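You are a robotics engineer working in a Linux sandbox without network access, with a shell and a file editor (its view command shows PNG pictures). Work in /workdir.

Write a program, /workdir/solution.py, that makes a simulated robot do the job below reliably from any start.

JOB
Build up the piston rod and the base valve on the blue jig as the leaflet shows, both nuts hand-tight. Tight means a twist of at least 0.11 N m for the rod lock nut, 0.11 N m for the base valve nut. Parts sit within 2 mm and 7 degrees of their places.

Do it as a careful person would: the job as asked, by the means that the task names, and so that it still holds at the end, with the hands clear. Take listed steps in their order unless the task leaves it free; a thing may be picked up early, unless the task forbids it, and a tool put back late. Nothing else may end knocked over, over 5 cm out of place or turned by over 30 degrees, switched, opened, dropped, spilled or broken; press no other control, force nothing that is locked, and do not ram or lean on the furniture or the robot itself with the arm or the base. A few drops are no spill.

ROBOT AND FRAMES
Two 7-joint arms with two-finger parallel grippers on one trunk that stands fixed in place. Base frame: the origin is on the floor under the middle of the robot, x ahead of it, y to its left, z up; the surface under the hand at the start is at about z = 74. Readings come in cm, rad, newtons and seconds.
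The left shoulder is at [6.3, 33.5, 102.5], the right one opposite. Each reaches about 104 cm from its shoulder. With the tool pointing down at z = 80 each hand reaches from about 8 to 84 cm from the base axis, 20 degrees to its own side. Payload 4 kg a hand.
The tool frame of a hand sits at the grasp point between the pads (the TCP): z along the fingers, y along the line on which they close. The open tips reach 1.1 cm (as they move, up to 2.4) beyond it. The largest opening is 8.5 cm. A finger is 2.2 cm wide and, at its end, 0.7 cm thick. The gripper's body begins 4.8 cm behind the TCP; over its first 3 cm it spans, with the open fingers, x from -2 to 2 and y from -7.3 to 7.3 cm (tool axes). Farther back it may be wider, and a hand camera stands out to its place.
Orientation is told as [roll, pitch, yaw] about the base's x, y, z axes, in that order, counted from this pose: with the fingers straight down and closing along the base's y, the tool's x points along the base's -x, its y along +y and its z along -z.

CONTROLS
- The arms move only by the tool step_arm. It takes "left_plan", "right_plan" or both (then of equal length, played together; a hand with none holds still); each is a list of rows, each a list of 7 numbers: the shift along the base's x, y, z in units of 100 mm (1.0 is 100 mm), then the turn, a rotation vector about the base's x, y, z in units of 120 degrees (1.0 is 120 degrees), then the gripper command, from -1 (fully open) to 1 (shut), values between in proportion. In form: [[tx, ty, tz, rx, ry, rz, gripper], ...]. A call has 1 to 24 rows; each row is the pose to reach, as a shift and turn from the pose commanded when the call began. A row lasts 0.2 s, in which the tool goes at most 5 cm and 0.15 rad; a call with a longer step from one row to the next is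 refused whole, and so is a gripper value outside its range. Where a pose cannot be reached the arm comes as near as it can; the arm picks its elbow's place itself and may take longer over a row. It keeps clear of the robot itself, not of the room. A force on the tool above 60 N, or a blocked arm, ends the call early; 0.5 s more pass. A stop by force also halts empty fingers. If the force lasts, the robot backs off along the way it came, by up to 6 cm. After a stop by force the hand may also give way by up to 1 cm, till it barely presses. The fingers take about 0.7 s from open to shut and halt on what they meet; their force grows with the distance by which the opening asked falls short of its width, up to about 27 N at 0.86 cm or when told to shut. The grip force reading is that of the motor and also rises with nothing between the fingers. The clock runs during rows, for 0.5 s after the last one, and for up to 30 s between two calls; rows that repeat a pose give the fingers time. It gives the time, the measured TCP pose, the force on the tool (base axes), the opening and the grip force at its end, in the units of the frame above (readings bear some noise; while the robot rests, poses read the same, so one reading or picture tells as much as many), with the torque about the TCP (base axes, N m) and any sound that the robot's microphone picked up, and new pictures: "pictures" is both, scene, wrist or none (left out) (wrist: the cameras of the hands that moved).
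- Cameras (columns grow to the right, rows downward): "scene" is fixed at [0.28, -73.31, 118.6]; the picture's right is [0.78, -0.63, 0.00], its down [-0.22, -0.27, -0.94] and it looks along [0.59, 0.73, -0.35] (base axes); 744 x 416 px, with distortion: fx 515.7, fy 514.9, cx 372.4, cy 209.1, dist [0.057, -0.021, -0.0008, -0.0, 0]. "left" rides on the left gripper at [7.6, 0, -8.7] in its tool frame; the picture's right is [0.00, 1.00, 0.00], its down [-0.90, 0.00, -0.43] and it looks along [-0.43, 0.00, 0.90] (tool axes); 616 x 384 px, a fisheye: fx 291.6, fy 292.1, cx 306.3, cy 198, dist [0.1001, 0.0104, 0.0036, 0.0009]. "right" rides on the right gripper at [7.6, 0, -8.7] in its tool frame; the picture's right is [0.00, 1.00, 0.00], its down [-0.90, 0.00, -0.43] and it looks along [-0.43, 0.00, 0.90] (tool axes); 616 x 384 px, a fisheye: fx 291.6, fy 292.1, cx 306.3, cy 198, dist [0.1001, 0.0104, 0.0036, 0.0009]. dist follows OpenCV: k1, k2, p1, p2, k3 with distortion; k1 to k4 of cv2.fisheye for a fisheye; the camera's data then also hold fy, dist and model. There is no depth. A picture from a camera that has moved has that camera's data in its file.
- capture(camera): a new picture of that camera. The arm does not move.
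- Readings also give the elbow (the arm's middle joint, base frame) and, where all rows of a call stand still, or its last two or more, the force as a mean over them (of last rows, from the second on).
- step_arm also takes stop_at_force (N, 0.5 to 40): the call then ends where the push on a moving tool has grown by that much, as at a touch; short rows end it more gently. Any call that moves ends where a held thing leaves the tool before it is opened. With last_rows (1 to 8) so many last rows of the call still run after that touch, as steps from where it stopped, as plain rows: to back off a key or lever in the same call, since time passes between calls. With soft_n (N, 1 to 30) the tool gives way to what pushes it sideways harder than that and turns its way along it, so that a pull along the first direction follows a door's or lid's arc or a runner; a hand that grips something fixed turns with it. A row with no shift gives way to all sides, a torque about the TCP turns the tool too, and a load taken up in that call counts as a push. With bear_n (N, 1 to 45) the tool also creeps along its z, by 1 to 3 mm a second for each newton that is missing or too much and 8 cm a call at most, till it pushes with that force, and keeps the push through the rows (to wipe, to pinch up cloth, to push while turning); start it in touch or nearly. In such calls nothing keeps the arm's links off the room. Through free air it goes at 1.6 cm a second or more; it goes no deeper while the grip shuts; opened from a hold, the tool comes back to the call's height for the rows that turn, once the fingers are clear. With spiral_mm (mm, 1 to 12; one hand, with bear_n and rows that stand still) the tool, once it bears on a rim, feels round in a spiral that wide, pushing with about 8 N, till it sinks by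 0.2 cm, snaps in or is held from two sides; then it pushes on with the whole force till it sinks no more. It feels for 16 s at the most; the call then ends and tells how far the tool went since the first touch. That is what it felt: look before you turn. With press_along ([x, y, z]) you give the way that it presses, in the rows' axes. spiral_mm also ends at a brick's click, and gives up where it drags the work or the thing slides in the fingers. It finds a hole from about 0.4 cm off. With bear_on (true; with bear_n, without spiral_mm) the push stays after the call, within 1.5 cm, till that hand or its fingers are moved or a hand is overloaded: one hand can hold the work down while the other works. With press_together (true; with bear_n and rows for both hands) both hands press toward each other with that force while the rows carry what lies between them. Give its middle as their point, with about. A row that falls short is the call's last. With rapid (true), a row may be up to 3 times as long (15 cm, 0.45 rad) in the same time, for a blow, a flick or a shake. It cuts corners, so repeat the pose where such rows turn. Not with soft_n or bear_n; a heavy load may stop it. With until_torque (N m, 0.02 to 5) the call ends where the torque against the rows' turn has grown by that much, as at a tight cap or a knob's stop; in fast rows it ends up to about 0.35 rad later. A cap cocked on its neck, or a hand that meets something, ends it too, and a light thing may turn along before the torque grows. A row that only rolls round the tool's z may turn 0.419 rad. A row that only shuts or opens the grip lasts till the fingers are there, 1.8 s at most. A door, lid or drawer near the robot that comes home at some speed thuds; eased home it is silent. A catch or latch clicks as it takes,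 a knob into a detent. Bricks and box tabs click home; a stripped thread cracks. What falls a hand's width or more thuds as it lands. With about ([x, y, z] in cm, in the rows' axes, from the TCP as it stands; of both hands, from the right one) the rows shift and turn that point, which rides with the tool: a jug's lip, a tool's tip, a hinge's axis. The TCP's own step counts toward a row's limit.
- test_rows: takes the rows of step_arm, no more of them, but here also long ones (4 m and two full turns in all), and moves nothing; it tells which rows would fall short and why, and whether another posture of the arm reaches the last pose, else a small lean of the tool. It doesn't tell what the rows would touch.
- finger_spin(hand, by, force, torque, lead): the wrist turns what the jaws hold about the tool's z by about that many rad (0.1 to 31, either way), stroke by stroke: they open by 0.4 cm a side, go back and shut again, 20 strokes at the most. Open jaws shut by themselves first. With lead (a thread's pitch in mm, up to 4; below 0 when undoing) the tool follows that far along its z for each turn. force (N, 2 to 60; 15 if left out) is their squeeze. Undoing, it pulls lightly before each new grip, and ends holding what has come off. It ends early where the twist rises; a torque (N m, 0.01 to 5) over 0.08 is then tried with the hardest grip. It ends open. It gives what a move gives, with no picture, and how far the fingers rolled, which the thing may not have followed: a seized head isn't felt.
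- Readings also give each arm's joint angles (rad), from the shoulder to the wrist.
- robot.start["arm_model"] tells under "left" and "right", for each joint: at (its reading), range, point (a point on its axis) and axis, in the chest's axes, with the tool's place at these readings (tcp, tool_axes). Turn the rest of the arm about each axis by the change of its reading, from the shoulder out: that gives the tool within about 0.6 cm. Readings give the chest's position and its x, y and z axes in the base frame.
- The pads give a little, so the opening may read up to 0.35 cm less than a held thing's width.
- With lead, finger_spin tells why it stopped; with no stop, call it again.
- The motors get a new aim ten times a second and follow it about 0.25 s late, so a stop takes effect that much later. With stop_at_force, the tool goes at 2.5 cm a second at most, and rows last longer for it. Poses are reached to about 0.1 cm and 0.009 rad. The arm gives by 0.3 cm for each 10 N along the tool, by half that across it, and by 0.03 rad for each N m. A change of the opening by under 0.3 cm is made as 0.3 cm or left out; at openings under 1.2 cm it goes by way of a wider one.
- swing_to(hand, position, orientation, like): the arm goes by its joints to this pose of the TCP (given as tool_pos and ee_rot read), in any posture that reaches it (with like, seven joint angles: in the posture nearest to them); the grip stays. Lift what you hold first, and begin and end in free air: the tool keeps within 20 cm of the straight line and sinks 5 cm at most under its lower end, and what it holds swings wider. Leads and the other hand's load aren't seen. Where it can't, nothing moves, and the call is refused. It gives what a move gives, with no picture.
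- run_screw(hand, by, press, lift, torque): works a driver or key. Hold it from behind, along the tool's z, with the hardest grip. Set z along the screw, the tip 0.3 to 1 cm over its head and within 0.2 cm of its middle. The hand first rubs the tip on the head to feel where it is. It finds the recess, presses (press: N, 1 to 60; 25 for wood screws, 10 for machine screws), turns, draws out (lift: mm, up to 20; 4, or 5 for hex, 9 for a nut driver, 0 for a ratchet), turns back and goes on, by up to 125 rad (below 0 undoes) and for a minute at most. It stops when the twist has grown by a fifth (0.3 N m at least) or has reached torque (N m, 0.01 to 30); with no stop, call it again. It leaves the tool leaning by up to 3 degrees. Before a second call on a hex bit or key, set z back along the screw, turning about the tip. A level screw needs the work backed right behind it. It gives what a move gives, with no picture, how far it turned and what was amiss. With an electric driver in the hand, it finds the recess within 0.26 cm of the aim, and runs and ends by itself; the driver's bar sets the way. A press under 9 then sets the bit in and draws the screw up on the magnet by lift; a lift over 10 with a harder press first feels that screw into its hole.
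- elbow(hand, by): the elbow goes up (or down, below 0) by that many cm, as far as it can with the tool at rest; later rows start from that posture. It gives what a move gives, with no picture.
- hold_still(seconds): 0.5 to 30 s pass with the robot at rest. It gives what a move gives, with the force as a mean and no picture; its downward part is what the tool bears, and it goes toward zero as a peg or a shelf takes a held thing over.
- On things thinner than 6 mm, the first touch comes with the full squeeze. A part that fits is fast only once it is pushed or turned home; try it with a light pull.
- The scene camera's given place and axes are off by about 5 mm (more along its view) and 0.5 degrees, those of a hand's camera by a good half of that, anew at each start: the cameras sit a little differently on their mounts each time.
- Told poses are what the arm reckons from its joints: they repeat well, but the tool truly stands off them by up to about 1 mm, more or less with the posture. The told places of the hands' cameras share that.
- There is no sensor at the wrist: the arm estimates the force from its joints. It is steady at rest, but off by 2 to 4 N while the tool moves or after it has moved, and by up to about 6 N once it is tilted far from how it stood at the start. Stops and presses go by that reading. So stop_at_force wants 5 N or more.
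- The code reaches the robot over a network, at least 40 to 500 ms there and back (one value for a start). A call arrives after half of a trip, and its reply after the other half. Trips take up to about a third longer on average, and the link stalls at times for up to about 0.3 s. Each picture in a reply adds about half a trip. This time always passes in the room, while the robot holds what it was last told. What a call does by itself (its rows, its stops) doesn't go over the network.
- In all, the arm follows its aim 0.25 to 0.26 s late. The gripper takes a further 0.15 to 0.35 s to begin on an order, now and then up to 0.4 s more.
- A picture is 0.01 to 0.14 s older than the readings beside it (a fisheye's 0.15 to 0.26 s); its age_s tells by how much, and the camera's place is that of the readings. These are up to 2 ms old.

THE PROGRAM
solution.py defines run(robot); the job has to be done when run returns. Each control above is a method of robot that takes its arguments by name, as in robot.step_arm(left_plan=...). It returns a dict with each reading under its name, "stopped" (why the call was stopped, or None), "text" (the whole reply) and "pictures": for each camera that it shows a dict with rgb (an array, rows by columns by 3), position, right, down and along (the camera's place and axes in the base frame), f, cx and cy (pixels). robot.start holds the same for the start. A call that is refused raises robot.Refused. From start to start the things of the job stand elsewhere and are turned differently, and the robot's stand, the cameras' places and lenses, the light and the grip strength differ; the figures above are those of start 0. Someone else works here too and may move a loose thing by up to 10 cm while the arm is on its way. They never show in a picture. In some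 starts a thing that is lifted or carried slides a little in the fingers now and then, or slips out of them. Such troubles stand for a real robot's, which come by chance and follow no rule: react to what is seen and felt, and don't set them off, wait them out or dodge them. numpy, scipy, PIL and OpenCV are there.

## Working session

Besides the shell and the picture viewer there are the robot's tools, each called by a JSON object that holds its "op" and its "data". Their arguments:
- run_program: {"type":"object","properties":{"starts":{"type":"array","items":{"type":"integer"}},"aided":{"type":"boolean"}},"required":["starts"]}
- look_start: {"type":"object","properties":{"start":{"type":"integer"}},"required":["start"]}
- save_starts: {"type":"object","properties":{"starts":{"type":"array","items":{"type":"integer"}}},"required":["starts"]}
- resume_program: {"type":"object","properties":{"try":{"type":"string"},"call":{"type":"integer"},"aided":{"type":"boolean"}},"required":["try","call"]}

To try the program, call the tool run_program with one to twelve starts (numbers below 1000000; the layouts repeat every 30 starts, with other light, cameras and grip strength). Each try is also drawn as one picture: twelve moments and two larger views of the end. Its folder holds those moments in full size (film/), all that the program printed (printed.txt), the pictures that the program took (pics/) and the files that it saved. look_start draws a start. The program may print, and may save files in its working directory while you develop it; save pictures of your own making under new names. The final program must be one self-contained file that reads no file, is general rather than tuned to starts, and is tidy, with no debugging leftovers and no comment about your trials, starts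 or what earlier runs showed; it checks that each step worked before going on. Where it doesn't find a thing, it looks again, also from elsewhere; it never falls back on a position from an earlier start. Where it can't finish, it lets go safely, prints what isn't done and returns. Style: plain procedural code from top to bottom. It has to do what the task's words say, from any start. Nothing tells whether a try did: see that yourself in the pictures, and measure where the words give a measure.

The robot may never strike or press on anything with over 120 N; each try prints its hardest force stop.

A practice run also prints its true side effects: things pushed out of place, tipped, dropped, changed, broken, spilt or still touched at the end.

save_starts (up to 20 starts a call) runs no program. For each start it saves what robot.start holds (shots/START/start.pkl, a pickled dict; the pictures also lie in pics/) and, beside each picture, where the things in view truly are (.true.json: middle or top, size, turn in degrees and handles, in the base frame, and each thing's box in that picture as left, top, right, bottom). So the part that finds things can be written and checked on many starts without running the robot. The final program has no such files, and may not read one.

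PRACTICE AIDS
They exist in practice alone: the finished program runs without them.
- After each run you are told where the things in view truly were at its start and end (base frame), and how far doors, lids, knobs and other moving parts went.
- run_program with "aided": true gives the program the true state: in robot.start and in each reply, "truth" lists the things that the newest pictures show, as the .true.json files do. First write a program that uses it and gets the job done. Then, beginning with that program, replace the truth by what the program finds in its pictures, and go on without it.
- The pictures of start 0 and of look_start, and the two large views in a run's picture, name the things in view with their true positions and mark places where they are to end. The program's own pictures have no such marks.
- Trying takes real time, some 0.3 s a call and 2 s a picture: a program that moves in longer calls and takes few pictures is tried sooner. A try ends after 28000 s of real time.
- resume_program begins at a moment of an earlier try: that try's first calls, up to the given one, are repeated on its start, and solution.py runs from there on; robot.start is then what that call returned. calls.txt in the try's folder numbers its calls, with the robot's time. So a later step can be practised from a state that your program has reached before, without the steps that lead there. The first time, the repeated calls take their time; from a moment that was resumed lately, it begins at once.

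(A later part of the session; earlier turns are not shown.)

```bash
cd /workdir/dev; cat p4_job.py
```

```text
# ---------------------------------------------------------------- taking stock

def survey(shift=0):
    """Pictures of the whole bench from above, from the same places as at first unless a shift is given."""
    shift, views, now.surveyed_for = now.vantage + shift, [], now.todo[0]
    for hand, side in SIDE.items():
        poses = [camera_over(x + shift, side * (y + shift), 117, 0, tilt) for x, y, tilt in
                 ((34, 38, 15), (55, 38, 18), (76, 38, 32), (76, 12, 32), (55, 12, 18), (34, 12, 15))]
        travel(hand, poses[0])
        for pose in poses:
            move(hand, pose, width=WIDE)
            views.append(look(hand))
    return views


def bench_map(views):
    grid = level_grid((62, 0), (42, 70), CELL, TABLE + 0.6)
    return (*fused(views, grid, post_columns() if now.jig else ()), grid)


def calibrate():
    """Finds the hand cameras' mounts and the jig's exact place from views of the jig; tells whether that worked."""
    views, middle = [], now.jig[0]
    for extra in (0, 4, 8):
        for hand in ("right", "left"):
            ahead = np.degrees(np.arctan2(middle[1] - 33 * SIDE[hand], middle[0] - 6))
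            poses = [camera_over(*middle - (back + extra) * heading(ahead + turn), z, ahead + turn, tilt + 2 * extra)
                     for back, z, turn, tilt in JIG_VIEWS]
            travel(hand, entry_over(hand, poses[0]))
            views += [look(hand) for pose in poses if reaches(hand, pose) and move(hand, pose, width=WIDE)]
        found = fit_mounts(views)
        if found is not None:
            now.mounts, now.jig = found
            return True
    return False


def new_thing(name, xy, foot, lean):
    """A loose part; its lean is 0 when it stands upright, and None while that is not known."""
    return SimpleNamespace(name=name, xy=xy, foot=foot, lean=lean, toward=0.0, corner=None, barred=[],
                           inspected=False, moves=0)


def forget(thing):
    now.things = [other for other in now.things if other is not thing]


def rule_out(thing):
    now.not_there.append((thing.name, thing.xy))
    forget(thing)


def times_missed(name, xy):
    return sum(name == other and np.linalg.norm(xy - place) < 1.5 for other, place in now.not_there)


def named(name):
    return [thing for thing in now.things if thing.name == name]


def known_as(name, xy, foot):
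    """The thing of this name that was at this place before, or None."""
    return next((thing for thing in named(name) if np.linalg.norm(thing.xy - xy) < 0.9
                 and (thing.foot == PEG_SEAT) == (foot == PEG_SEAT)), None)


def unlikeness(name, xy, foot, looks):
    """What speaks against a spot being this part; a fallen one may look different, a searched place comes last."""
    cost, misses = np.nansum(((looks - PARTS[name].spot) / [0.13, 0.07, 0.07, 0.17, 0.1]) ** 2), times_missed(name, xy)
    if foot == PEG_SEAT:
        return cost + 99 * (PARTS[name].lift > 0) + 12 * misses - 8 * (known_as(name, xy, foot) is not None)
    patch = np.isnan(looks[0])
    cost = min(cost + 6 * (PARTS[name].lift < 0) + 12 * patch, 18 + 4 * patch + np.log1p(cost))
    return min(cost + 12 * misses, 27 + 2 * misses + cost / 50) - 8 * (known_as(name, xy, foot) is not None)


def take_stock(views):
    """Finds the leaflet and the disc board, and tells apart the parts that are still to be fitted."""
    views = [mounted(view, now.mounts) for view in views]
    tone, seen, grid = bench_map(views)
    bench, first = bare_bench(tone, seen), now.first_map is None
    now.leaflet = now.leaflet or find_leaflet(bench, grid)
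    now.board = find_plate(bare_board(tone, seen), grid, BOARD_SIZE) or now.board
    if now.board is None or now.leaflet is None:
        return False
    now.first_map = tone if first else now.first_map
    spots = [(xy, TABLE, looks) for xy, looks in small_things(tone, seen, bench, grid)]
    spots += [(xy, float(ground(xy)), np.r_[np.nan, rim, np.nan]) for xy, rim in new_patches(tone, seen, bench, grid)
              if all(np.linalg.norm(xy - other) > looks[0] + 0.5 for other, _, looks in spots)]
    spots += [(peg, PEG_SEAT, np.r_[np.nan, peg_tones(views, peg), np.nan]) for peg in pegs()
              if all(np.linalg.norm(peg - xy) > 1.5 for xy in now.bare_pegs)]
    names = [step[0] for step in now.todo]
    costs = np.array([[unlikeness(name, *spot) for name in names] for spot in spots]).reshape(-1, len(names))
    pairs = zip(*optimize.linear_sum_assignment(np.minimum(costs, 30)))
    found = [(names[j], *spots[i][:2]) for i, j in pairs if costs[i, j] < 30]
    now.things = [known_as(name, xy, foot) or new_thing(name, xy, foot, 0 if first or foot == PEG_SEAT else None)
                  for name, xy, foot in found]
    return True


def get_bearings():
    for now.vantage in (0, -4, 3):
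        views, now.jig = survey(), None
        tone, _, grid = bench_map(views)
        now.jig = find_jig(tone, grid)
        if now.jig is not None and calibrate() and take_stock(views):
            return True
    return False


def sight(hand, step, azimuth, tilt):
    """Where the top of the step's post is for this hand, as seen from straight above in its working posture."""
    _, top, radii = POSTS[step[1]]
    key = hand, step[1], round(azimuth / 10), tilt
    if key not in now.sighted:
        xy = post_place(step[1])
        pose = pose_for(xy, top + 2.3, azimuth, tilt, 2)
        arrived = travel(hand, entry_over(hand, above(xy, pose)))
        for _ in range(4):
            if not (arrived and move(hand, above(xy, pose), width=5, hold=2)):
                return xy
            xy, before = round_centre(look(hand), [*xy, top], *radii, 0.12)[:2], xy
            if np.linalg.norm(xy - before) < 0.035:
                break
        now.sighted[key] = xy
    return now.sighted[key]


def inspect(thing):
    """Looks at a thing from close by and from several sides to tell how it lies; forgets it if it is not there."""
    (hand, poses), name, views = choose_views(thing.xy), thing.name, []
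    if poses and len(thing.barred) < 4 and travel(hand, entry_over(hand, poses[0])):
        views = [look(hand) for pose in poses if move(hand, poses[0], width=WIDE) and move(hand, pose, hold=1)]
        move(hand, poses[0])
        move(hand, entry_over(hand, poses[0]))
    columns = [(other.xy, PARTS[other.name].size / 2 + 0.1, other.foot + PARTS[other.name].height)
               for other in now.things if other.lean == 0 and np.linalg.norm(other.xy - thing.xy) > 1]
    least = 0.42 if times_missed(name, thing.xy) or ground(thing.xy) == BOARD_TOP else 0.54
    lie = fit_outline(views, name, thing.xy, columns + post_columns(), least) if views else None
    if lie is None:
        rule_out(thing)
        return
    xy, toward, lean = lie
    shift = np.linalg.norm(xy - thing.xy)
    if thing.foot == PEG_SEAT and shift < 1.3:
        thing.lean, thing.inspected = 0, True
        return
    if lean > (135 if name in MARKS else 180 if name in ONE_WAY else 90):
        toward, lean = toward + 180, 180 - lean
    if lean < 15 or lean > 165:
        lean = 0 if lean < 15 and (name not in MARKS or shows_mark(views, name, xy)) else 180
    if shift > 0.5:
        thing.barred = []
    thing.xy, thing.foot, thing.corner, thing.inspected = xy, float(ground(xy)), None, True
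    thing.toward, thing.lean = toward, lean if shift < 4 else None


# ---------------------------------------------------------------- taking a part

def place_in_hand(plan, view):
    """Where the held part's axis and foot belong."""
    place = view["tcp"] + view["tool"] @ plan.point
    return place[:2], place[2] - plan.lift


def holds(plan):
    """Whether the part is between the fingers; the lightly held cone spring is told by its purple colour."""
    if plan.thing.name == "cone spring" and plan.thing.lean == 0:
        view = look(plan.hand)
        xy, foot = place_in_hand(plan, view)
        return (rings(view, [*xy, foot + 0.6], (0.6, 0.7, 0.8, 0.9, 1.0))[..., :2] > 0.4).all(axis=-1).mean() > 0.4
    return max(plan.width - 0.75, 0.12) < opening(plan.hand) < plan.width + 0.45


def strangers_near(view, thing):
    grid = level_grid(thing.xy, (12, 12), CELL, TABLE + 0.6)
    tone, seen = sample(view, grid, post_columns())
    spots = small_things(tone, seen, bare_bench(tone, seen), grid)
    places = [xy for xy, _ in spots if np.linalg.norm(xy - thing.xy) < 7]
    return any(min(np.linalg.norm(xy - known.xy) for known in now.things) > 1.5 for xy in places)


def wedge(hand, grip):
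    """Slides the pads down the cone spring's flanks till they bear lightly, as a squeeze would shoot it out."""
    free = opening(hand)
    for height in np.arange(0.35, -0.18, -0.05):
        lower(hand, shifted(grip, dz=height), 0.2, 12)
        if now.reply[hand + "_finger_force"] >= 1.2 or opening(hand) > free + 0.07:
            return


def grasp(plan, hover, grip):
    """Goes down over the thing, takes it between the fingers and lifts it; tells whether it came along."""
    hand, thing, width = plan.hand, plan.thing, plan.width
    cone, thin = thing.name == "cone spring" and thing.lean == 0, plan.lift == 0
    if move(hand, hover, width=width + plan.spare, hold=4) and lower(hand, shifted(grip, dz=0.6), 0.4, 9):
        if cone:
            wedge(hand, grip)
        else:
            if thin:
                lower(hand, shifted(grip, dz=-0.4), 0.05, 5)
            elif not lower(hand, grip, 0.15, 9):
                move(hand, shifted(pose_of(hand), dz=0.1))
            jaws(hand, max(width - 1, 0))
            if not holds(plan):
                jaws(hand, width + plan.spare)
        move(hand, shifted(grip, dz=2), step=0.3)
    move(hand, hover, step=1.5)
    if holds(plan):
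        forget(thing)
        now.bare_pegs += [thing.xy] * (thing.foot == PEG_SEAT)
        return True
    thing.lean = None
    thing.barred.append((hand, grip))
    return False


def take(plan):
    """Makes sure of the planned thing from close by and lifts it; where it is not as planned, notes that instead."""
    thing, hand, (entry, viewing) = plan.thing, plan.hand, plan.way[:2]
    if not (travel(hand, entry) and move(hand, viewing, width=plan.width + 3, hold=1)):
        thing.barred.append((hand, viewing))
        return False
    view, crowded = look(hand), False
    xy = thing.xy + offset_of(view, thing.name, thing.xy, thing.foot, 0.84)
    shift, thing.xy = np.linalg.norm(xy - thing.xy), xy
    if not thing.inspected and face_share(view, thing.name, xy, thing.foot) < 0.7:
        thing.lean = None
    elif now.surveyed_for is not now.todo[0] and strangers_near(view, thing):
        crowded = True
    elif thing.name.endswith(("nut", "bolt")) and thing.corner is None:
        thing.corner = corner_heading(view, [*xy, thing.foot + 0.7], 0.92)
    elif shift < 0.6 and grasp(plan, *way_to_bench(hand, thing, plan.point, plan.take, plan.tilt)[2:]):
        return True
    move(hand, viewing, entry)
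    if crowded:
        take_stock(survey())
    return False


def carry(plan, goal):
    """Takes the held part to a pose, low over the bench where such a way is free; tells whether the hand got there."""
    hand = plan.hand
    way = way_between(hand, pose_of(hand), goal, plan.width, PARTS[plan.thing.name].size / 2)
    if way is not None and move(hand, *way, step=3, hold=1):
        return True
    return holds(plan) and travel(hand, entry_over(hand, goal)) and move(hand, goal, step=3, hold=1)


def set_down(plan):
    """Lays the held part on a free place of the bench, or back where it was if there is none."""
    hand, back = plan.hand, (plan.thing, [plan.way[0], *plan.way[-2:]])
    thing, (entry, hover, down) = choose_place(plan) or back
    carry(plan, hover)
    if not holds(plan):
        take_stock(survey())
        return
    if lower(hand, shifted(down, dz=1), 0.4, 9):
        lower(hand, down, 0.1, 6)
    jaws(hand, plan.width + 1.2)
    move(hand, hover, entry, step=2)
    thing.lean, thing.moves = None if plan.lift is None else 0, plan.thing.moves + 1
    now.things.append(thing)
    now.surveyed_for = None


def turn_over(thing):
    """Tries to lay a thing, however it lies, upright on a free place."""
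    plan = choose_turn(thing) or choose_turn(thing, least=TIGHT)
    if plan is None:
        rule_out(thing)
    elif not travel(plan.hand, plan.way[0]):
        thing.barred.append((plan.hand, plan.way[0]))
    elif grasp(plan, *plan.way[1:]):
        set_down(plan)


def stand_up(name):
    """Sees to it that a part of this name is known to stand upright; tells whether that came about."""
    shifts = [0, 0, -4, 0, 3, 0, -4, 0, 3]
    for _ in range(32):
        things = named(name)
        if any(thing.lean == 0 for thing in things):
            return True
        if not things and not shifts:
            break
        if not things:
            take_stock(survey(shifts.pop(0)))
        elif things[0].lean is None:
            inspect(things[0])
        else:
            turn_over(things[0])
    return False


# ---------------------------------------------------------------- fitting a part

def offset_in_hand(plan):
    """How far the held part's middle lies from its place between the pads."""
    view, name = look(plan.hand), plan.thing.name
    return offset_of(view, name, *place_in_hand(plan, view), 0 if name == "valve bolt" else 0.6)


def held_at(plan, foot, shift=0.0, twist=0.0):
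    """The pose that has the held part on its post's axis, with its foot at this height."""
    return pose_for(plan.post + shift, foot + plan.lift, plan.put + twist, plan.tilt, plan.width)


def ease_past(plan, ledge, lowest, hexagon):
    """Lowers the held part slowly past a ledge; where it catches, lifts it and tries a little to the side."""
    end = max(ledge - 0.7, lowest)
    for count, (radius, angle) in enumerate(NUDGES):
        shift, twist = radius * heading(plan.put + angle), hexagon * (0, 5, -5)[count % 3]
        start = held_at(plan, ledge + 0.35, shift, twist)
        move(plan.hand, at_height(pose_of(plan.hand), start[2]), start)
        lower(plan.hand, held_at(plan, end, shift, twist), 0.08, 7)
        if pose_of(plan.hand)[2] < held_at(plan, end)[2] + 0.2:
            plan.post, plan.put = plan.post + shift, plan.put + twist
            return True
    return False


def thread_on(plan, step):
    """Slides the held part down its post, with care at the tip and the rod's shoulder; tells whether it got down."""
    lowest = release_height(step) - plan.lift
    for ledge in [POSTS[step[1]][1]] + [SHOULDER] * (step[1] == "rod" and lowest < SHOULDER):
        lower(plan.hand, held_at(plan, ledge + 0.35), 0.45, 10)
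        if not ease_past(plan, ledge, lowest, step[1] == "nest"):
            return False
    for force in (10, 10, 16):
        lower(plan.hand, held_at(plan, lowest), 0.4, force)
        if pose_of(plan.hand)[2] < held_at(plan, lowest)[2] + 0.4:
            return True
    return False


def run_down(plan, start, way):
    """Turns the nut stroke by stroke; it is tight when, at the end of its way, it forces the shut jaws apart."""
    hand, stroke = plan.hand, stroke_for(plan.tilt)
    for turned in range(stroke, 11 * 360, stroke):
        sunk = min(PITCH * turned / 360, way + 0.14)
        jaws(hand, 0)
        if opening(hand) < NUT_FLATS - 0.3:
            return False
        free = opening(hand) < NUT_FLATS + 0.1
        move(hand, shifted(start, dz=-sunk))
        for _ in range(3):
            pivot(hand, -stroke / 3, plan.point)
            if free and opening(hand) > NUT_FLATS + 0.1 and sunk > way - 0.31:
                return True
        jaws(hand, NUT_FLATS + 1)
        pivot(hand, wrap(start[3] - pose_of(hand)[3]), plan.point)
    return False


def screw_on(plan, step):
    """Sets the nut on the thread, takes it up there again if it slips, and runs it down; tells whether it is tight."""
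    hand, top = plan.hand, POSTS[step[1]][1]
    move(hand, held_at(plan, top + 0.4))
    touched = holds(plan) and not lower(hand, held_at(plan, top - 0.55), 0.05, 5)
    if not holds(plan):
        jaws(hand, NUT_FLATS + 1)
        lower(hand, held_at(plan, top), 0.1, 7)
    elif not touched or pose_of(hand)[2] > held_at(plan, top + 0.3)[2]:
        return False
    return run_down(plan, at_height(held_at(plan, top), pose_of(hand)[2]), top - TABLE - step[2])


def shows_fitted(view, step, axis):
    """Whether the picture shows the step's part in its seat."""
    return face_share(view, step[0], axis, TABLE + step[2], glare=1.4) > 0.25


def is_gone(name):
    """Whether a new search of the bench shows fewer parts of this name than were still to be fitted."""
    take_stock(survey())
    for thing in named(name):
        if thing.lean is None:
            inspect(thing)
    return len(named(name)) < sum(step[0] == name for step in now.todo)


def put_on(plan, step):
    """Carries the held part to its post and fits it; tells whether it is in its place."""
    hand, name, axis = plan.hand, plan.thing.name, plan.post
    entry, short, over, _ = way_to_post(hand, step, axis, plan.put, plan.tilt)
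    arrived = carry(plan, short)
    if not holds(plan):
        take_stock(survey())
        return False
    offset = offset_in_hand(plan)
    if not arrived or np.linalg.norm(offset) > 0.55:
        set_down(plan)
        return False
    plan.post = axis - offset
    move(hand, at_height(held_at(plan, TABLE), over[2]), step=1.5, hold=1)
    done = screw_on(plan, step) if name.endswith("nut") else thread_on(plan, step)
    held = name.endswith("nut") and done or holds(plan)
    if held and not done:
        move(hand, over, step=0.5)
        move(hand, short)
        set_down(plan)
        return False
    jaws(hand, plan.width + 1.2)
    clear = shifted(over, dz=0.5) if plan.tilt < 15 else shifted(pose_of(hand), dz=0.3)
    move(hand, clear, shifted(clear, *-6 * heading(plan.put), 0.5), step=1.5)
    seen = shows_fitted(look(hand), step, axis)
    move(hand, short, entry)
    if held and seen:
        return True
    return is_gone(name) and (held or seen and not name.endswith("nut"))


def bolt_in_nest(plan, step):
    """Looks whether the bolt, which stands loosely in its nest, is still there."""
    hand, axis = plan.hand, post_place("bolt")
    entry, short = way_to_post(hand, step, axis, plan.put, plan.tilt)[:2]
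    if travel(hand, entry):
        move(hand, short, width=plan.width, hold=1)
    return shows_fitted(look(hand), now.done[-1], axis)


def fit(step):
    """Does one step of the leaflet; a part that no hand can take as the step needs is first moved to where one can."""
    tilts = (0, 7, 38) if step[0] == "cone spring" else (38, 30, 46, 22, 54, 14, 7, 0)
    for _ in range(20):
        if not stand_up(step[0]):
            return False
        things = [thing for thing in named(step[0]) if thing.lean == 0]
        direct = choose(things, tilts_for(step), step)
        plan = direct or choose(things, tilts) or choose(things, tilts, least=TIGHT)
        if plan is None:
            turn_over(things[0])
            continue
        if direct and step[0] == "valve body" and not bolt_in_nest(plan, step):
            if not fit_again():
                break
            continue
        now.hand, plan.post = plan.hand, direct and sight(plan.hand, step, plan.put, plan.tilt)
        if take(plan):
            if not direct:
                set_down(plan)
            elif put_on(plan, step):
                return True
    return False


def fit_again():
    """Does the last step once more; tells whether that worked."""
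    now.todo.insert(0, now.done.pop())
    if not fit(now.todo[0]):
        return False
    now.done.append(now.todo.pop(0))
    return True


def run(robot):
    now.robot, now.hand, now.aim = robot, None, {}
    for hand in SIDE:
        note(hand, robot.start)
    now.grip, now.mounts = {hand: -1.0 for hand in SIDE}, {hand: np.zeros(6) for hand in SIDE}
    now.todo, now.done, now.things, now.not_there, now.bare_pegs = list(STEPS), [], [], [], []
    now.jig, now.leaflet, now.board, now.first_map, now.sighted = None, None, None, None, {}
    if get_bearings():
        while now.todo and fit(now.todo[0]):
            now.done.append(now.todo.pop(0))
    for hand in SIDE:
        park(hand)
    if now.todo:
        print("Not fitted: " + ", ".join(step[0] for step in now.todo))
    else:
        print("All parts are fitted and both nuts are tight.")
```

```bash
cd /workdir; ls; ls tries 2>/dev/null | tail -20; cat dev/tail.py; cat dev/x12.py; cat dev/ed.py; cat dev/tr.sh
```

```text
__pycache__
dev
pics
runs
shots
solution.py
start0


# ======== dev only
import pickle as _pk, traceback as _tb
np.set_printoptions(precision=2,suppress=True,linewidth=250,legacy='1.25')
_LOG=[]; _TR=[]; _ST=[]; _N=[0]; _TRUTH=[None]; _TARGET=[None]
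def _s(x):
    if isinstance(x,dict): return 'view' if 'rgb' in x else 'dict'
    if isinstance(x,SimpleNamespace) and hasattr(x,'take'): return f'<{x.thing.name} {x.thing.xy} {x.hand} t{x.tilt} {x.take:.0f}/{x.put:.0f} post {getattr(x,"post",None)}>'
    if isinstance(x,SimpleNamespace) and hasattr(x,'way'): return f'<turn {x.thing.name} {x.hand} grip {x.way[-1]} -> t{x.tilt:.0f} w{x.width} pt {x.point} rest {x.rest:.2f}>'
    if isinstance(x,SimpleNamespace) and hasattr(x,'lean'): return f'<{x.name} {x.xy} foot {x.foot:.1f} lean {_s(x.lean)} to {x.toward:.0f}>'
    if isinstance(x,SimpleNamespace): return '<'+' '.join(f'{k}={_s(v)}' for k,v in vars(x).items())+'>'
    if isinstance(x,(list,tuple)): return '('+','.join(_s(v) for v in x[:8])+')'
    if isinstance(x,(float,np.floating)): return '%.2f'%x
    return str(x)
def _t(s): _TR.append('%4d %6.1f %s%s'%(_N[0],now.reply['clock'],' '*len(_ST),s))
def _true(name,xy):
    return ' '.join(f"{t['name']} {t['centre']} yaw {t['yaw']} tilt {t.get('tilt')}" for t in (_TRUTH[0] or []) if np.hypot(*np.subtract(t['centre'][:2],xy))<3.5)
def _wrap(n,enter=False):
    f=globals()[n]
    def g(*a,**k):
        if enter: _t(f'>{n} {_s(a)}')
        _ST.append(n)
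        if n=='inspect': _TARGET[0]=(a[0].name,a[0].xy.copy(),_N[0])
        try: r=f(*a,**k)
        finally: _ST.pop()
        _t(f'{n} {"" if enter else _s(a)} -> {_s(r) if n!="survey" else ""}')
        if n=='take_stock': _t('stock '+' '.join(f'{t.name}{t.xy}{"" if t.lean==0 else t.lean}' for t in now.things)+f' board {_s(now.board)} leaflet {_s(now.leaflet)}')
        if n=='fit_outline': _t('truth '+_true(a[1],a[2]))
        if n=='carry': h=a[0].hand; _t(f'elbow off {np.array(now.reply[h+"_elbow"])-arm_posture(h,pose_of(h))[2]} joints {now.reply[h+"_joint angles"]-arm_posture(h,pose_of(h))[0]}')
        return r
    globals()[n]=g
for _n in ('fit','take','set_down','wedge','thread_on','screw_on','grasp','survey','inspect','put_on'): _wrap(_n,True)
for _n in ('choose','fit_mounts','take_stock','sight','part_centre','face_share','corner_heading','offset_in_hand','ease_past','holds','strangers_near','carry','way_between','choose_turn','choose_place','fit_outline'): _wrap(_n)
_look=look
def look(hand):
    v=_look(hand); _LOG.append(dict({k:x for k,x in v.items() if k not in('rgb','tone')},clock=now.reply['clock'],call=_N[0],truth=_TRUTH[0],tag=_ST[-1] if _ST else '',step=now.todo[0] if now.todo else None,sighted=dict(now.sighted),jig=getattr(now,'jig',None),board=getattr(now,'board',None),mount=dict(now.mounts),target=_TARGET[0],sum=int(v['rgb'].astype(np.int64).sum()))); return v
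_lower=lower
def lower(hand,pose,step,force):
    ok=_lower(hand,pose,step,force)
    if not ok or _ST[-1:]==['wedge']: _t(f'lower{"" if ok else "!"} {hand} want {pose} at {pose_of(hand)} F {now.reply[hand+"_ft_force"]} w {opening(hand)} g {now.reply[hand+"_finger_force"]} {(now.reply["stopped"] or "")[:70]}')
    return ok
_move=move
def move(hand,*t,**k):
    ok=_move(hand,*t,**k)
    if not ok: _t(f'move! {hand} want {np.array(t[-1])} at {pose_of(hand)} F {now.reply[hand+"_ft_force"]} w {opening(hand)} {(now.reply["stopped"] or "")[:110]}')
    return ok
class _Robot:
    def __init__(s,r): s.r=r; s.Refused=r.Refused; s.start=r.start
    def __getattr__(s,n):
        def g(**k):
            _N[0]+=1
            try: r=getattr(s.r,n)(**k)
            except s.Refused as e: _t(f'REFUSED {n} {str(k)[:200]} {str(e)[:300]}'); raise
            _TRUTH[0]=r.pop('truth',None)
            x=[l for l in r['text'].split('\n') if l and not l.startswith(('left_','right_','chest','clock','left joints','right joints','stopped in'))]
            if n=='finger_spin': h=k['hand']; _t(f'spin {r[h+"_tool_pos"]} yaw {np.degrees(r[h+"_ee_rot"][2]):.0f} F {r[h+"_ft_force"]} w {r[h+"_gripper_width"]} {x}'[:300])
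            elif x and not k.get('pictures'): _t(f'text {n} {x}'[:300])
            elif n!='step_arm' and r['stopped']: _t(f'stopped {n} {r["stopped"]}')
            return r
        return g
_run=run
def run(robot):
    try: _run(_Robot(robot))
    except Exception: print(_tb.format_exc()[-900:])
    finally:
        _pk.dump(_LOG,open('views.pkl','wb')); open('trace.txt','w').write('\n'.join(_TR)+'\n')

# experiment: forced lean for the nuts, bolt knocked out once
for _n in ('bolt_in_nest','shows_fitted'): _wrap(_n)
_tilts=tilts_for; _K=[0]; _P=[None]
def tilts_for(step):
    if step[0].endswith('nut') and now.jig[0][0]<68: return [(6,9,12)[int(round(now.robot.start['left_tool_pos'][0]*100))%3]]
    return _tilts(step)
_pivot=pivot; _S=[]
def pivot(hand,angle,point):
    _pivot(hand,angle,point)
    if angle<0: _S.append(f"{opening(hand):.2f}/{np.linalg.norm(now.reply[hand+'_ft_force'][:2]):.0f}/{now.reply[hand+'_ft_force'][2]:.0f}")
_rd=run_down
def run_down(plan,start,way):
    del _S[:]; r=_rd(plan,start,way); _t(f'run_down {r} tilt {plan.tilt} n {len(_S)} '+' '.join(_S))
    print(plan.thing.name,'tilt',plan.tilt,r,'turned',len(_S)*stroke_for(plan.tilt)//3,*_S[-4:]); return r
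_bin=bolt_in_nest
def bolt_in_nest(plan,step):
    if not _K[0]:
        _K[0]=1; h=plan.hand; a=post_place('bolt'); p=pose_for(a-3*heading(plan.put),80.2,plan.put,plan.tilt,0.3)
        travel(h,entry_over(h,p)); move(h,p,width=0.3,hold=3); move(h,shifted(p,*5*heading(plan.put)),step=2); move(h,shifted(pose_of(h),dz=5)); _t('DROP bolt knocked')
    r=_bin(plan,step); print('bolt in nest',r); return r
def sub(f,*pairs):
    s=open(f).read()
    for a,b in zip(pairs[::2],pairs[1::2]):
        assert s.count(a)==1,(s.count(a),a[:80])
        s=s.replace(a,b)
    open(f,'w').write(s)
def fn(f,name,text):
    import re
    s=open(f).read(); m=re.search(r'^def %s\(.*?(?=^def |^# -----|\Z)'%name,s,re.S|re.M); assert m,name
    tail='\n\n\n' if m.end()<len(s) else '\n'
    s=s[:m.start()]+(text.strip('\n')+tail if text else '')+s[m.end():]; open(f,'w').write(s)
#!/bin/bash
# tr.sh RUN_START from to [width]
awk -v a=$2 -v b=$3 '$1>=a && $1<=b' /workdir/runs/$1/trace.txt | grep -v "way_between\|elbow\|strangers\|choose (\|sight\|part_centre\|survey\|take_stock\|inspect  ->\|choose_place\|,12) ->\|,24) ->\|take  ->\|set_down  ->" | sed 's/post \[[^]]*\]//; s/(view[,view]*)//; s/  */ /g; s/<turn [^>]*>[^>]*>,//' | cut -c1-${4:-200}
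```

```bash
cd /workdir/dev; cat p2_see.py
```

```text
# ---------------------------------------------------------------- finding things

def sample(view, points, columns=()):
    """The tones at these points, and where neither the fingers nor these columns (place, radius, top) hide them."""
    pixels = project(view, points).astype(np.float32)
    column, row = pixels[..., 0], pixels[..., 1]
    aside = np.abs(column - view["cx"])
    clear = (row > 3) & (aside < 300) & ((row < 215) | ((row < 330) & (aside < 11 * view["opening"] - 10)))
    x, y, z = np.moveaxis(points - view["place"], -1, 0)
    for xy, radius, top in columns:
        dx, dy = xy - view["place"][:2]
        share = np.clip((dx * x + dy * y) / (x ** 2 + y ** 2 + 1e-9), (top - view["place"][2]) / z, 1)
        clear &= np.hypot(dx - share * x, dy - share * y) > radius
    return cv2.remap(view["tone"], column, row, cv2.INTER_LINEAR), clear


def level_grid(centre, half, step, z):
    xs, ys = (c + np.arange(-round(h / step), round(h / step) + 1) * step for c, h in zip(centre, half))
    return np.stack(np.meshgrid(xs, ys, [z], indexing="ij"), -1)[:, :, 0]


def fused(views, grid, columns):
    """Tones on the grid as the median of the three steepest views, and where any view shows it."""
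    layers, slants = [], []
    for view in views:
        tone, clear = sample(view, grid, columns)
        ray = grid - view["place"]
        layers.append(tone)
        slants.append(np.where(clear, np.hypot(ray[..., 0], ray[..., 1]) / -ray[..., 2], 9))
    order = np.argsort(slants, axis=0)[:3]
    layers = np.take_along_axis(np.array(layers), order[..., None], 0)
    slants = np.take_along_axis(np.array(slants), order, 0)
    return np.median(np.where(slants[..., None] < 1.1, layers, layers[0]), axis=0), slants[0] < 1.1


def large_patches(mask):
    labels, _ = ndimage.label(mask)
    return (labels > 0) & (np.bincount(labels.ravel())[labels] * CELL ** 2 > 25)


def bare_bench(tone, seen):
    colour = np.hypot(tone[..., 0], tone[..., 1])
    green = ((colour < 0.1) & seen).astype(np.float32)
    light = cv2.GaussianBlur(tone[..., 2] * green, (0, 0), 14) / (cv2.GaussianBlur(green, (0, 0), 14) + 1e-3)
    odd = np.hypot(colour, 0.3 * (tone[..., 2] - light))
    return large_patches((cv2.GaussianBlur(odd, (0, 0), 1) < 0.15) & seen)


def bare_board(tone, seen):
    return large_patches((np.hypot(tone[..., 0] - 0.35, tone[..., 1] - 0.09) < 0.15) & (tone[..., 2] > 0.15) & seen)


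def on_plate(plate, along, across):
    middle, angle = plate
    return middle + along * heading(angle) + across * heading(angle + 90)


def beyond(points, plate, size):
    """How far the points lie outside the edge of a plate, given as its middle and heading."""
    along, across = ((points[..., :2] - plate[0]) @ heading(plate[1] + turn) for turn in (0, 90))
    return np.maximum(np.abs(along) - size[0] / 2, np.abs(across) - size[1] / 2)


def find_plate(mask, grid, size):
    """Middle and heading of the rectangle of this size that the mask fills best, or None."""
    around, coarse = level_grid((0, 0), (12.6, 12.6), 2 * CELL, 0), mask[::2, ::2].astype(np.float32)
    best, plate = 0.55, None
    for angle in range(0, 180, 2):
        edge = beyond(around, ((0, 0), angle), size)
        inner, outer = (edge < 0) & (edge > -1.5), (edge > 0) & (edge < 1.5)
        fill = cv2.filter2D(coarse, -1, inner / inner.sum() - outer / outer.sum())
        if fill.max() > best:
            best, plate = fill.max(), (grid[::2, ::2, :2].reshape(-1, 2)[fill.argmax()], angle)
    return plate


def find_jig(tone, grid):
    """The blue plate, heading from the nest toward the rod's clamp, or None."""
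    blue = (tone[..., 1] > 0.5) & (tone[..., 0] < 0.2)
    jig = find_plate(blue, grid, JIG_SIZE)
    if jig is None:
        return None
    ends = [beyond(grid, (on_plate(jig, along, 0), jig[1]), (4.5, 4.5)) < 0 for along in (4.5, -4.5)]
    return jig[0], jig[1] + (0 if tone[..., 2][ends[0]].mean() > tone[..., 2][ends[1]].mean() else 180)


def find_leaflet(bench, grid):
    """The x of the leaflet's foot and the y of its two ends, or None."""
    rows, columns = np.flatnonzero(bench.sum(axis=1) > 60), np.flatnonzero(bench.sum(axis=0) > 60)
    inner = np.s_[rows[0] + 15:rows[-1] - 15, columns[0] + 15:columns[-1] - 15]
    labels, _ = ndimage.label(ndimage.binary_opening(~bench[inner], np.ones((3, 3)), iterations=18))
    best = None
    for label in np.unique(labels[-20:]):
        points = grid[inner][labels == label]
        if label and (best is None or len(points) > len(best)):
            best = points
    if best is None:
        return None
    foot = best[best[:, 0] < best[:, 0].min() + 2.5]
    return best[:, 0].min(), foot[:, 1].min(), foot[:, 1].max()


def pegs():
    return [on_plate(now.board, along, across) for along in (-5.6, 0, 5.6) for across in (-2.8, 2.8)]


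def post_place(post):
    return on_plate(now.jig, POSTS[post][0], 0)


def post_columns():
    """The rod's clamp and the two posts with all that goes onto them, as columns (place, radius, top)."""
    rod, bolt = post_place("rod"), post_place("bolt")
    return [(rod, 3.0, CLAMP_TOP), (rod, 2.0, POSTS["rod"][1]), (bolt, 1.9, POSTS["bolt"][1])]


def ground(points):
    """The height of the jig's plate, the disc board or the bench under these points."""
    on_jig, on_board = beyond(points, now.jig, JIG_SIZE) < -0.25, beyond(points, now.board, BOARD_SIZE) < -0.25
    return np.where(on_jig, JIG_TOP, np.where(on_board, BOARD_TOP, TABLE))


def in_reach(points):
    return np.hypot(points[..., 0] - 6, np.abs(points[..., 1]) - 33) < 92


def small_things(tone, seen, bench, grid):
    """Spots that have the size of a part: each one's place, and its looks (radius, rim tones, core blueness)."""
    bare = bench | (beyond(grid, now.jig, JIG_SIZE) < 0.3) | (beyond(grid, now.board, BOARD_SIZE) < 0.3)
    depth = cv2.GaussianBlur(ndimage.distance_transform_edt(~bare) * CELL, (0, 0), 1)
    peaks = (depth == ndimage.maximum_filter(depth, 19)) & (depth > 0.5) & (depth < 2.7) & in_reach(grid)
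    spots = []
    for i, j in np.argwhere(peaks):
        near = np.s_[max(i - 25, 0):i + 26, max(j - 25, 0):j + 26]
        places, radius = grid[near][..., :2], depth[i, j] + 0.1
        away = np.linalg.norm(places - grid[i, j, :2], axis=-1)
        if not seen[near][away < radius + 0.3].all() or bare[near][np.abs(away - radius - 0.7) < 0.15].mean() < 0.6:
            continue
        body = ~bare[near] & (away < radius + 0.4)
        xy, radius = places[body].mean(axis=0), np.sqrt(body.sum() / np.pi) * CELL
        away = np.linalg.norm(places - xy, axis=-1)
        rim = np.median(tone[near][(away > 0.45 * radius) & (away < 0.8 * radius)], axis=0)
        if all(np.linalg.norm(xy - other) > 1.4 for other, _ in spots):
            spots.append((xy, np.r_[radius, rim, tone[near][away < 0.4, 1].mean()]))
    return spots


def new_patches(tone, seen, bench, grid):
    """Place and tones of each patch of a part's size, in reach and off the leaflet, that was not there at first."""
    (foot, low, high), x, y = now.leaflet, grid[..., 0], grid[..., 1]
    edge = cv2.convexHull(np.argwhere(bench)[:, ::-1].astype(np.int32))
    top = cv2.fillConvexPoly(np.zeros(bench.shape, np.uint8), edge, 1)
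    new = np.linalg.norm((tone - now.first_map) * [1, 1, 0.4], axis=-1) > 0.14
    new &= seen & ~bench & ~bare_board(tone, seen)
    new &= (top > 0) & (ndimage.distance_transform_edt(~bench) * CELL < 6) & in_reach(grid)
    new &= (x < foot) | (np.maximum(low - y, y - high) > 0.5 * (x - foot))
    labels, _ = ndimage.label(ndimage.binary_opening(new, np.ones((3, 3))))
    areas = np.bincount(labels.ravel()) * CELL ** 2
    patches = [labels == label for label in np.flatnonzero((areas > 0.35) & (areas < 25))]
    return [(grid[patch][:, :2].mean(axis=0), np.median(tone[patch], axis=0)) for patch in patches]


def peg_tones(views, peg):
    """The tones of what sits on this peg, from that one of the steepest views which has the least glare."""
    ring = np.array([[[*peg + 0.7 * heading(angle), PEG_SEAT + 0.2] for angle in range(0, 360, 10)]])
    steepest_first = sorted(views, key=lambda view: np.linalg.norm(view["place"][:2] - peg))
    samples = [sample(view, ring, post_columns()) for view in steepest_first]
    shown = [np.median(tone[0], axis=0) for tone, clear in samples if clear.all()]
    return min(shown[:3], key=lambda tone: tone[2], default=np.zeros(3))


def rings(view, centres, radii):
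    """Tones on level circles round each centre, as centre x radius x direction x tone."""
    angles = np.arange(0, 360, 7.5)
    offsets = np.r_[heading(angles), [0 * angles]].T * np.asarray(radii)[:, None, None]
    pixels = project(view, np.reshape(centres, (-1, 1, 3)) + offsets.reshape(-1, 3)).astype(np.float32)
    tone = cv2.remap(view["tone"], pixels[..., 0], pixels[..., 1], cv2.INTER_LINEAR)
    return tone.reshape(-1, len(radii), len(angles), 3)


def round_centre(view, guess, inner, outer, reach):
    """The point near the guess, at its height, round which edges between these radii run most evenly."""
    centre, radii = np.array(guess, float), np.arange(inner - 0.06, outer + 0.12, 0.06)
    for half, step in ((reach, 0.12), (0.12, 0.04), (0.04, 0.01)):
        centres = level_grid(centre[:2], (half, half), step, centre[2]).reshape(-1, 3)
        tone = rings(view, centres, radii) * [1, 1, 0.6]
        edges = tone[:, 2:] - tone[:, :-2]
        edges /= np.sqrt(1 + (edges ** 2).sum(axis=-1, keepdims=True) / 0.3 ** 2)
        centre = centres[(edges.mean(axis=2) ** 2).sum(axis=(1, 2)).argmax()]
    return centre


def screw_pixel(view, guess):
    """Where the picture shows the jig's screw that is near this point, or None."""
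    centre = np.array(guess)
    for _ in range(5):
        grid = level_grid(centre[:2], (0.92, 0.92), 0.04, centre[2])
        tone, clear = sample(view, grid)
        away, blue = np.linalg.norm(grid - centre, axis=-1), tone[..., 1] - tone[..., 0]
        plate, head = np.percentile(blue[away < 0.8], 75), np.percentile(blue[away < 0.6], 10)
        weight = np.clip(2 * (plate - blue) / (plate - head + 1e-3) - 0.5, 0, 1) * (away < 0.68)
        if not clear.all() or plate - head < 0.35 or not weight.any():
            return None
        centre = np.tensordot(weight, grid) / weight.sum()
    alone = np.percentile(blue[np.abs(away - 0.7) < 0.05], 5) > 0.6 * plate + 0.4 * head
    return project(view, centre) if alone and 0.35 < weight.sum() * 0.04 ** 2 < 1.0 else None


def screws_of(jig):
    return np.array([[*on_plate(jig, along, across), SCREW_TOP] for along in (-8.8, 8.8) for across in (-3.3, 3.3)])


def fit_mounts(views):
    """The hand cameras' mounts and the jig's place that best explain where the views show its screws, or None."""
    def unpack(values):
        return dict(zip(SIDE, values[:12].reshape(2, 6))), (values[12:14], values[14])

    def misses(values):
        mounts, jig = unpack(values)
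        pixels = [project(mounted(view, mounts), screws_of(jig)[k]) - pixel for view, k, pixel in sightings]
        return np.r_[np.ravel(pixels), values[:12] * np.repeat([1, 50, 1, 50], 3)]

    values = np.r_[np.zeros(12), now.jig[0], now.jig[1]]
    for _ in range(3):
        mounts, jig = unpack(values)
        sightings = [(view, k, screw_pixel(mounted(view, mounts), screw))
                     for view in views for k, screw in enumerate(screws_of(jig))]
        sightings = [sighting for sighting in sightings if sighting[2] is not None]
        if len(sightings) < 4:
            return None
        result = optimize.least_squares(misses, values, x_scale="jac", loss="soft_l1", f_scale=0.5)
        values = result.x
    fewest = min(sum(view["hand"] == hand for view, _, _ in sightings) for hand in SIDE)
    return unpack(values) if fewest >= 8 and np.median(np.abs(result.fun)) < 0.6 else None


def corner_heading(view, centre, radius):
    """Where a corner of the hexagon round this centre points."""
    tone = rings(view, centre, [radius - 0.06, radius, radius + 0.06, radius + 0.4])[0] * [1, 1, 0.4]
    inside = np.linalg.norm(tone[:3] - np.median(tone[3], axis=0), axis=-1).mean(axis=0)
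    return np.degrees(np.angle(inside @ np.exp(6j * np.radians(np.arange(0, 360, 7.5))))) / 6


def part_centre(view, name, xy, foot, reach):
    part = PARTS[name]
    radii = POSTS["bolt"][2] if name == "valve bolt" else (0.35, part.size / 2 + 0.15)
    return round_centre(view, [*xy, foot + part.height], *radii, reach)[:2]


def offset_of(view, name, xy, foot, reach):
    """How far an upright part stands from this place; a slanting view tells that only sideways."""
    offset, ray = part_centre(view, name, xy, foot, reach) - xy, xy - view["place"][:2]
    return offset - ray * (offset @ ray) / (ray @ ray) * (np.linalg.norm(ray) > 4.5)


def face_share(view, name, xy, foot, glare=0.0):
    """How much of the way round this place the picture shows the top of this part, whitened by up to so much glare."""
    part = PARTS[name]
    tone = rings(view, [*xy, foot + (0.7 if name == "valve bolt" else part.height)], [part.ring])[0, 0]
    red, blue, light = np.subtract(part.face, GREY)
    logs = np.log(np.exp([light + red, light + blue, light]) + np.linspace(0, glare, 15)[:, None])
    faces = np.c_[logs[:, :2] - logs[:, 2:], logs[:, 2]] + GREY
    return (np.linalg.norm((tone[:, None] - faces) * [1, 1, 0.4], axis=-1).min(axis=1) < 0.25).mean()


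# ---------------------------------------------------------------- telling how a part lies

def sections(name):
    part = PARTS[name]
    return ONE_WAY.get(name, (part.height, part.size, part.size))


def circle(width, height, toward, lean):
    """Points round a part's axis, which leans from upright toward a heading."""
    side, ahead, (cos, sin) = np.r_[heading(toward + 90), 0], np.r_[heading(toward), 0], heading(lean)
    up = np.array([0, 0, 1])
    across, axis = cos * ahead - sin * up, sin * ahead + cos * up
    return heading(np.arange(0, 360, 15)).T * width / 2 @ [across, side] + height * axis


def bulk_height(name):
    """About how high over its foot a part's centre of mass lies."""
    base = sections(name)[0]
    return base / 2 + (PARTS[name].height - base) / 3


def leaning(toward, lean):
    """The same lie, told with a lean between 0 and 180."""
    return wrap(toward + 180 * (wrap(lean) < 0)), abs(wrap(lean))


def rims(name, toward, lean):
    """Four circles that outline a part, counted from the middle of its widest section."""
    part, (base, neck, top) = PARTS[name], sections(name)
    outline = (part.size, 0), (part.size, base), (neck, base), (top, part.height)
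    return np.array([circle(width, height - base / 2, toward, lean) for width, height in outline])


def resting(outline, xy):
    """Where the middle of the widest section is when a part with this outline rests at this place."""
    return np.array([*xy, (ground(outline + [*xy, 0]) - outline[..., 2]).max()])


def standing_out(view, grid, name, columns):
    """Maps of what stands out from the ground and may be this part, of where edges run, and of what is in sight."""
    (tone, clear), blue = sample(view, grid, columns), PARTS[name].spot[1] < 0.1
    odd = tone @ np.float32([-0.3, 0.7, 0] if blue else [1, -0.3, 0]) - 0.2 * np.minimum(tone[..., 2], 0)
    edge = beyond(grid, now.jig, JIG_SIZE) if blue else beyond(grid, now.board, BOARD_SIZE)
    plate = (edge < -0.3) & (odd > 0.2) & clear
    if plate.sum() > 300:
        unlike = np.linalg.norm((tone - np.median(tone[plate], axis=0)) * [1, 1, 0.4], axis=-1)
        odd = np.where(edge < 0.6, np.minimum(odd, unlike), odd)
    odd = (np.clip(odd / 0.12 - 0.7, 0, 1) * clear).astype(np.float32)
    odd = cv2.morphologyEx(odd, cv2.MORPH_OPEN, np.ones((3, 3)))
    solid = ndimage.binary_fill_holes(ndimage.binary_closing(odd > 0.5, iterations=2))
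    slope = np.linalg.norm(np.array(np.gradient(tone * [1, 1, 0.6], axis=(0, 1))), axis=(0, 3))
    mask = np.maximum(odd, ndimage.binary_erosion(solid)).astype(np.float32)
    return mask, np.tanh(slope / 0.08), clear.astype(np.uint8)


def silhouette(view, grid, points):
    """The cells of the grid that the view shows covered by a part with these rims."""
    ray = points - view["place"]
    flat = view["place"] + ray * (grid[0, 0, 2] - view["place"][2]) / ray[..., 2:]
    cells = ((flat - grid[0, 0])[..., 1::-1] / (grid[1, 0, 0] - grid[0, 0, 0]) * 16).astype(np.int32)
    shape = np.zeros(grid.shape[:2], np.uint8)
    for first in range(0, len(cells), 2):
        cv2.fillConvexPoly(shape, cv2.convexHull(cells[first:first + 2].reshape(-1, 2)), 1, shift=4)
    return shape


def outline_match(shape, mask, edges, clear):
    """How well a view shows the shape filled, bare around and edged between; and how much of it is in sight."""
    band = cv2.getStructuringElement(cv2.MORPH_ELLIPSE, (7, 7))
    areas = shape, shape - cv2.erode(shape, band), cv2.dilate(shape, band) - shape
    inside, inner, outer = (cv2.mean(mask, area & clear)[0] for area in areas)
    edge = cv2.mean(edges, (shape - cv2.erode(shape, band[2:5, 2:5])) & clear)[0]
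    return (0.3 * inside + 0.7 * inner - outer + edge) / 2, cv2.mean(clear, areas[2])[0]


def shows_mark(views, name, xy):
    """Whether a part that lies flat shows the ring of its top."""
    (ring, plain, channel, contrast), foot = MARKS[name], float(ground(xy))
    centres = [[*part_centre(view, name, xy, foot, 0.36), foot + PARTS[name].height] for view in views]
    samples = [rings(view, centre, (ring, plain))[0, ..., channel] for view, centre in zip(views, centres)]
    tone = np.mean(samples, axis=(0, 2))
    return (tone[0] - tone[1]) / contrast > 0.45


def fit_outline(views, name, guess, columns, least):
    """Where the part lies near this place, which way and by how much it leans; None if it matches too badly."""
    def lie_of(values):
        toward, lean = values[2:] * 40
        return values[:2] - circle(0, bulk_height(name) - sections(name)[0] / 2, toward, lean)[0, :2], toward, lean

    def shapes(values, count=4):
        xy, toward, lean = lie_of(values)
        outline = rims(name, toward, lean)
        outline += resting(outline, xy)
        return [silhouette(view, grid, outline[:count]) for view in views]

    def mismatch(values):
        matches, shown = np.transpose([outline_match(shape, *mask) for shape, mask in zip(shapes(values), masks)])
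        return -matches @ shown / max(shown.sum(), 0.5 * len(views))

    def improved(values, step, tries):
        options = dict(initial_simplex=values + np.vstack([np.zeros(4), step * np.eye(4)]), maxfev=tries)
        return optimize.minimize(mismatch, values, method="Nelder-Mead", options=options)

    grid = level_grid(guess, (6, 6), 0.07, float(ground(guess)) + 0.5)
    masks = [standing_out(view, grid, name, columns) for view in views]
    away = np.linalg.norm(grid[..., :2] - guess, axis=-1)
    filled = cv2.GaussianBlur(np.mean(masks, axis=0)[0], (0, 0), PARTS[name].size / 0.25) * np.exp(-(away / 5) ** 2)
    start = grid.reshape(-1, 3)[filled.argmax(), :2]
    lies = [(0, 0), (0, 180), *product(range(0, 360, 90), [45]), *product(range(0, 360, 45), [100])]
    rough = sorted((improved(np.r_[start, np.divide(lie, 40)], 0.4, 70) for lie in lies), key=lambda found: found.fun)
    best = min((improved(found.x, 0.2, 160) for found in rough[:4]), key=lambda found: found.fun)
    if -best.fun < least:
        return None
    inside = [sample(view, grid)[0][shape & mask[2] > 0] for view, shape, mask in zip(views, shapes(best.x, 2), masks)]
    if np.linalg.norm((np.median(np.vstack(inside), axis=0) - PARTS[name].spot[1:4]) * [1, 1, 0.5]) > 0.36:
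        return None
    xy, toward, lean = lie_of(best.x)
    return xy, *leaning(toward, lean)
```

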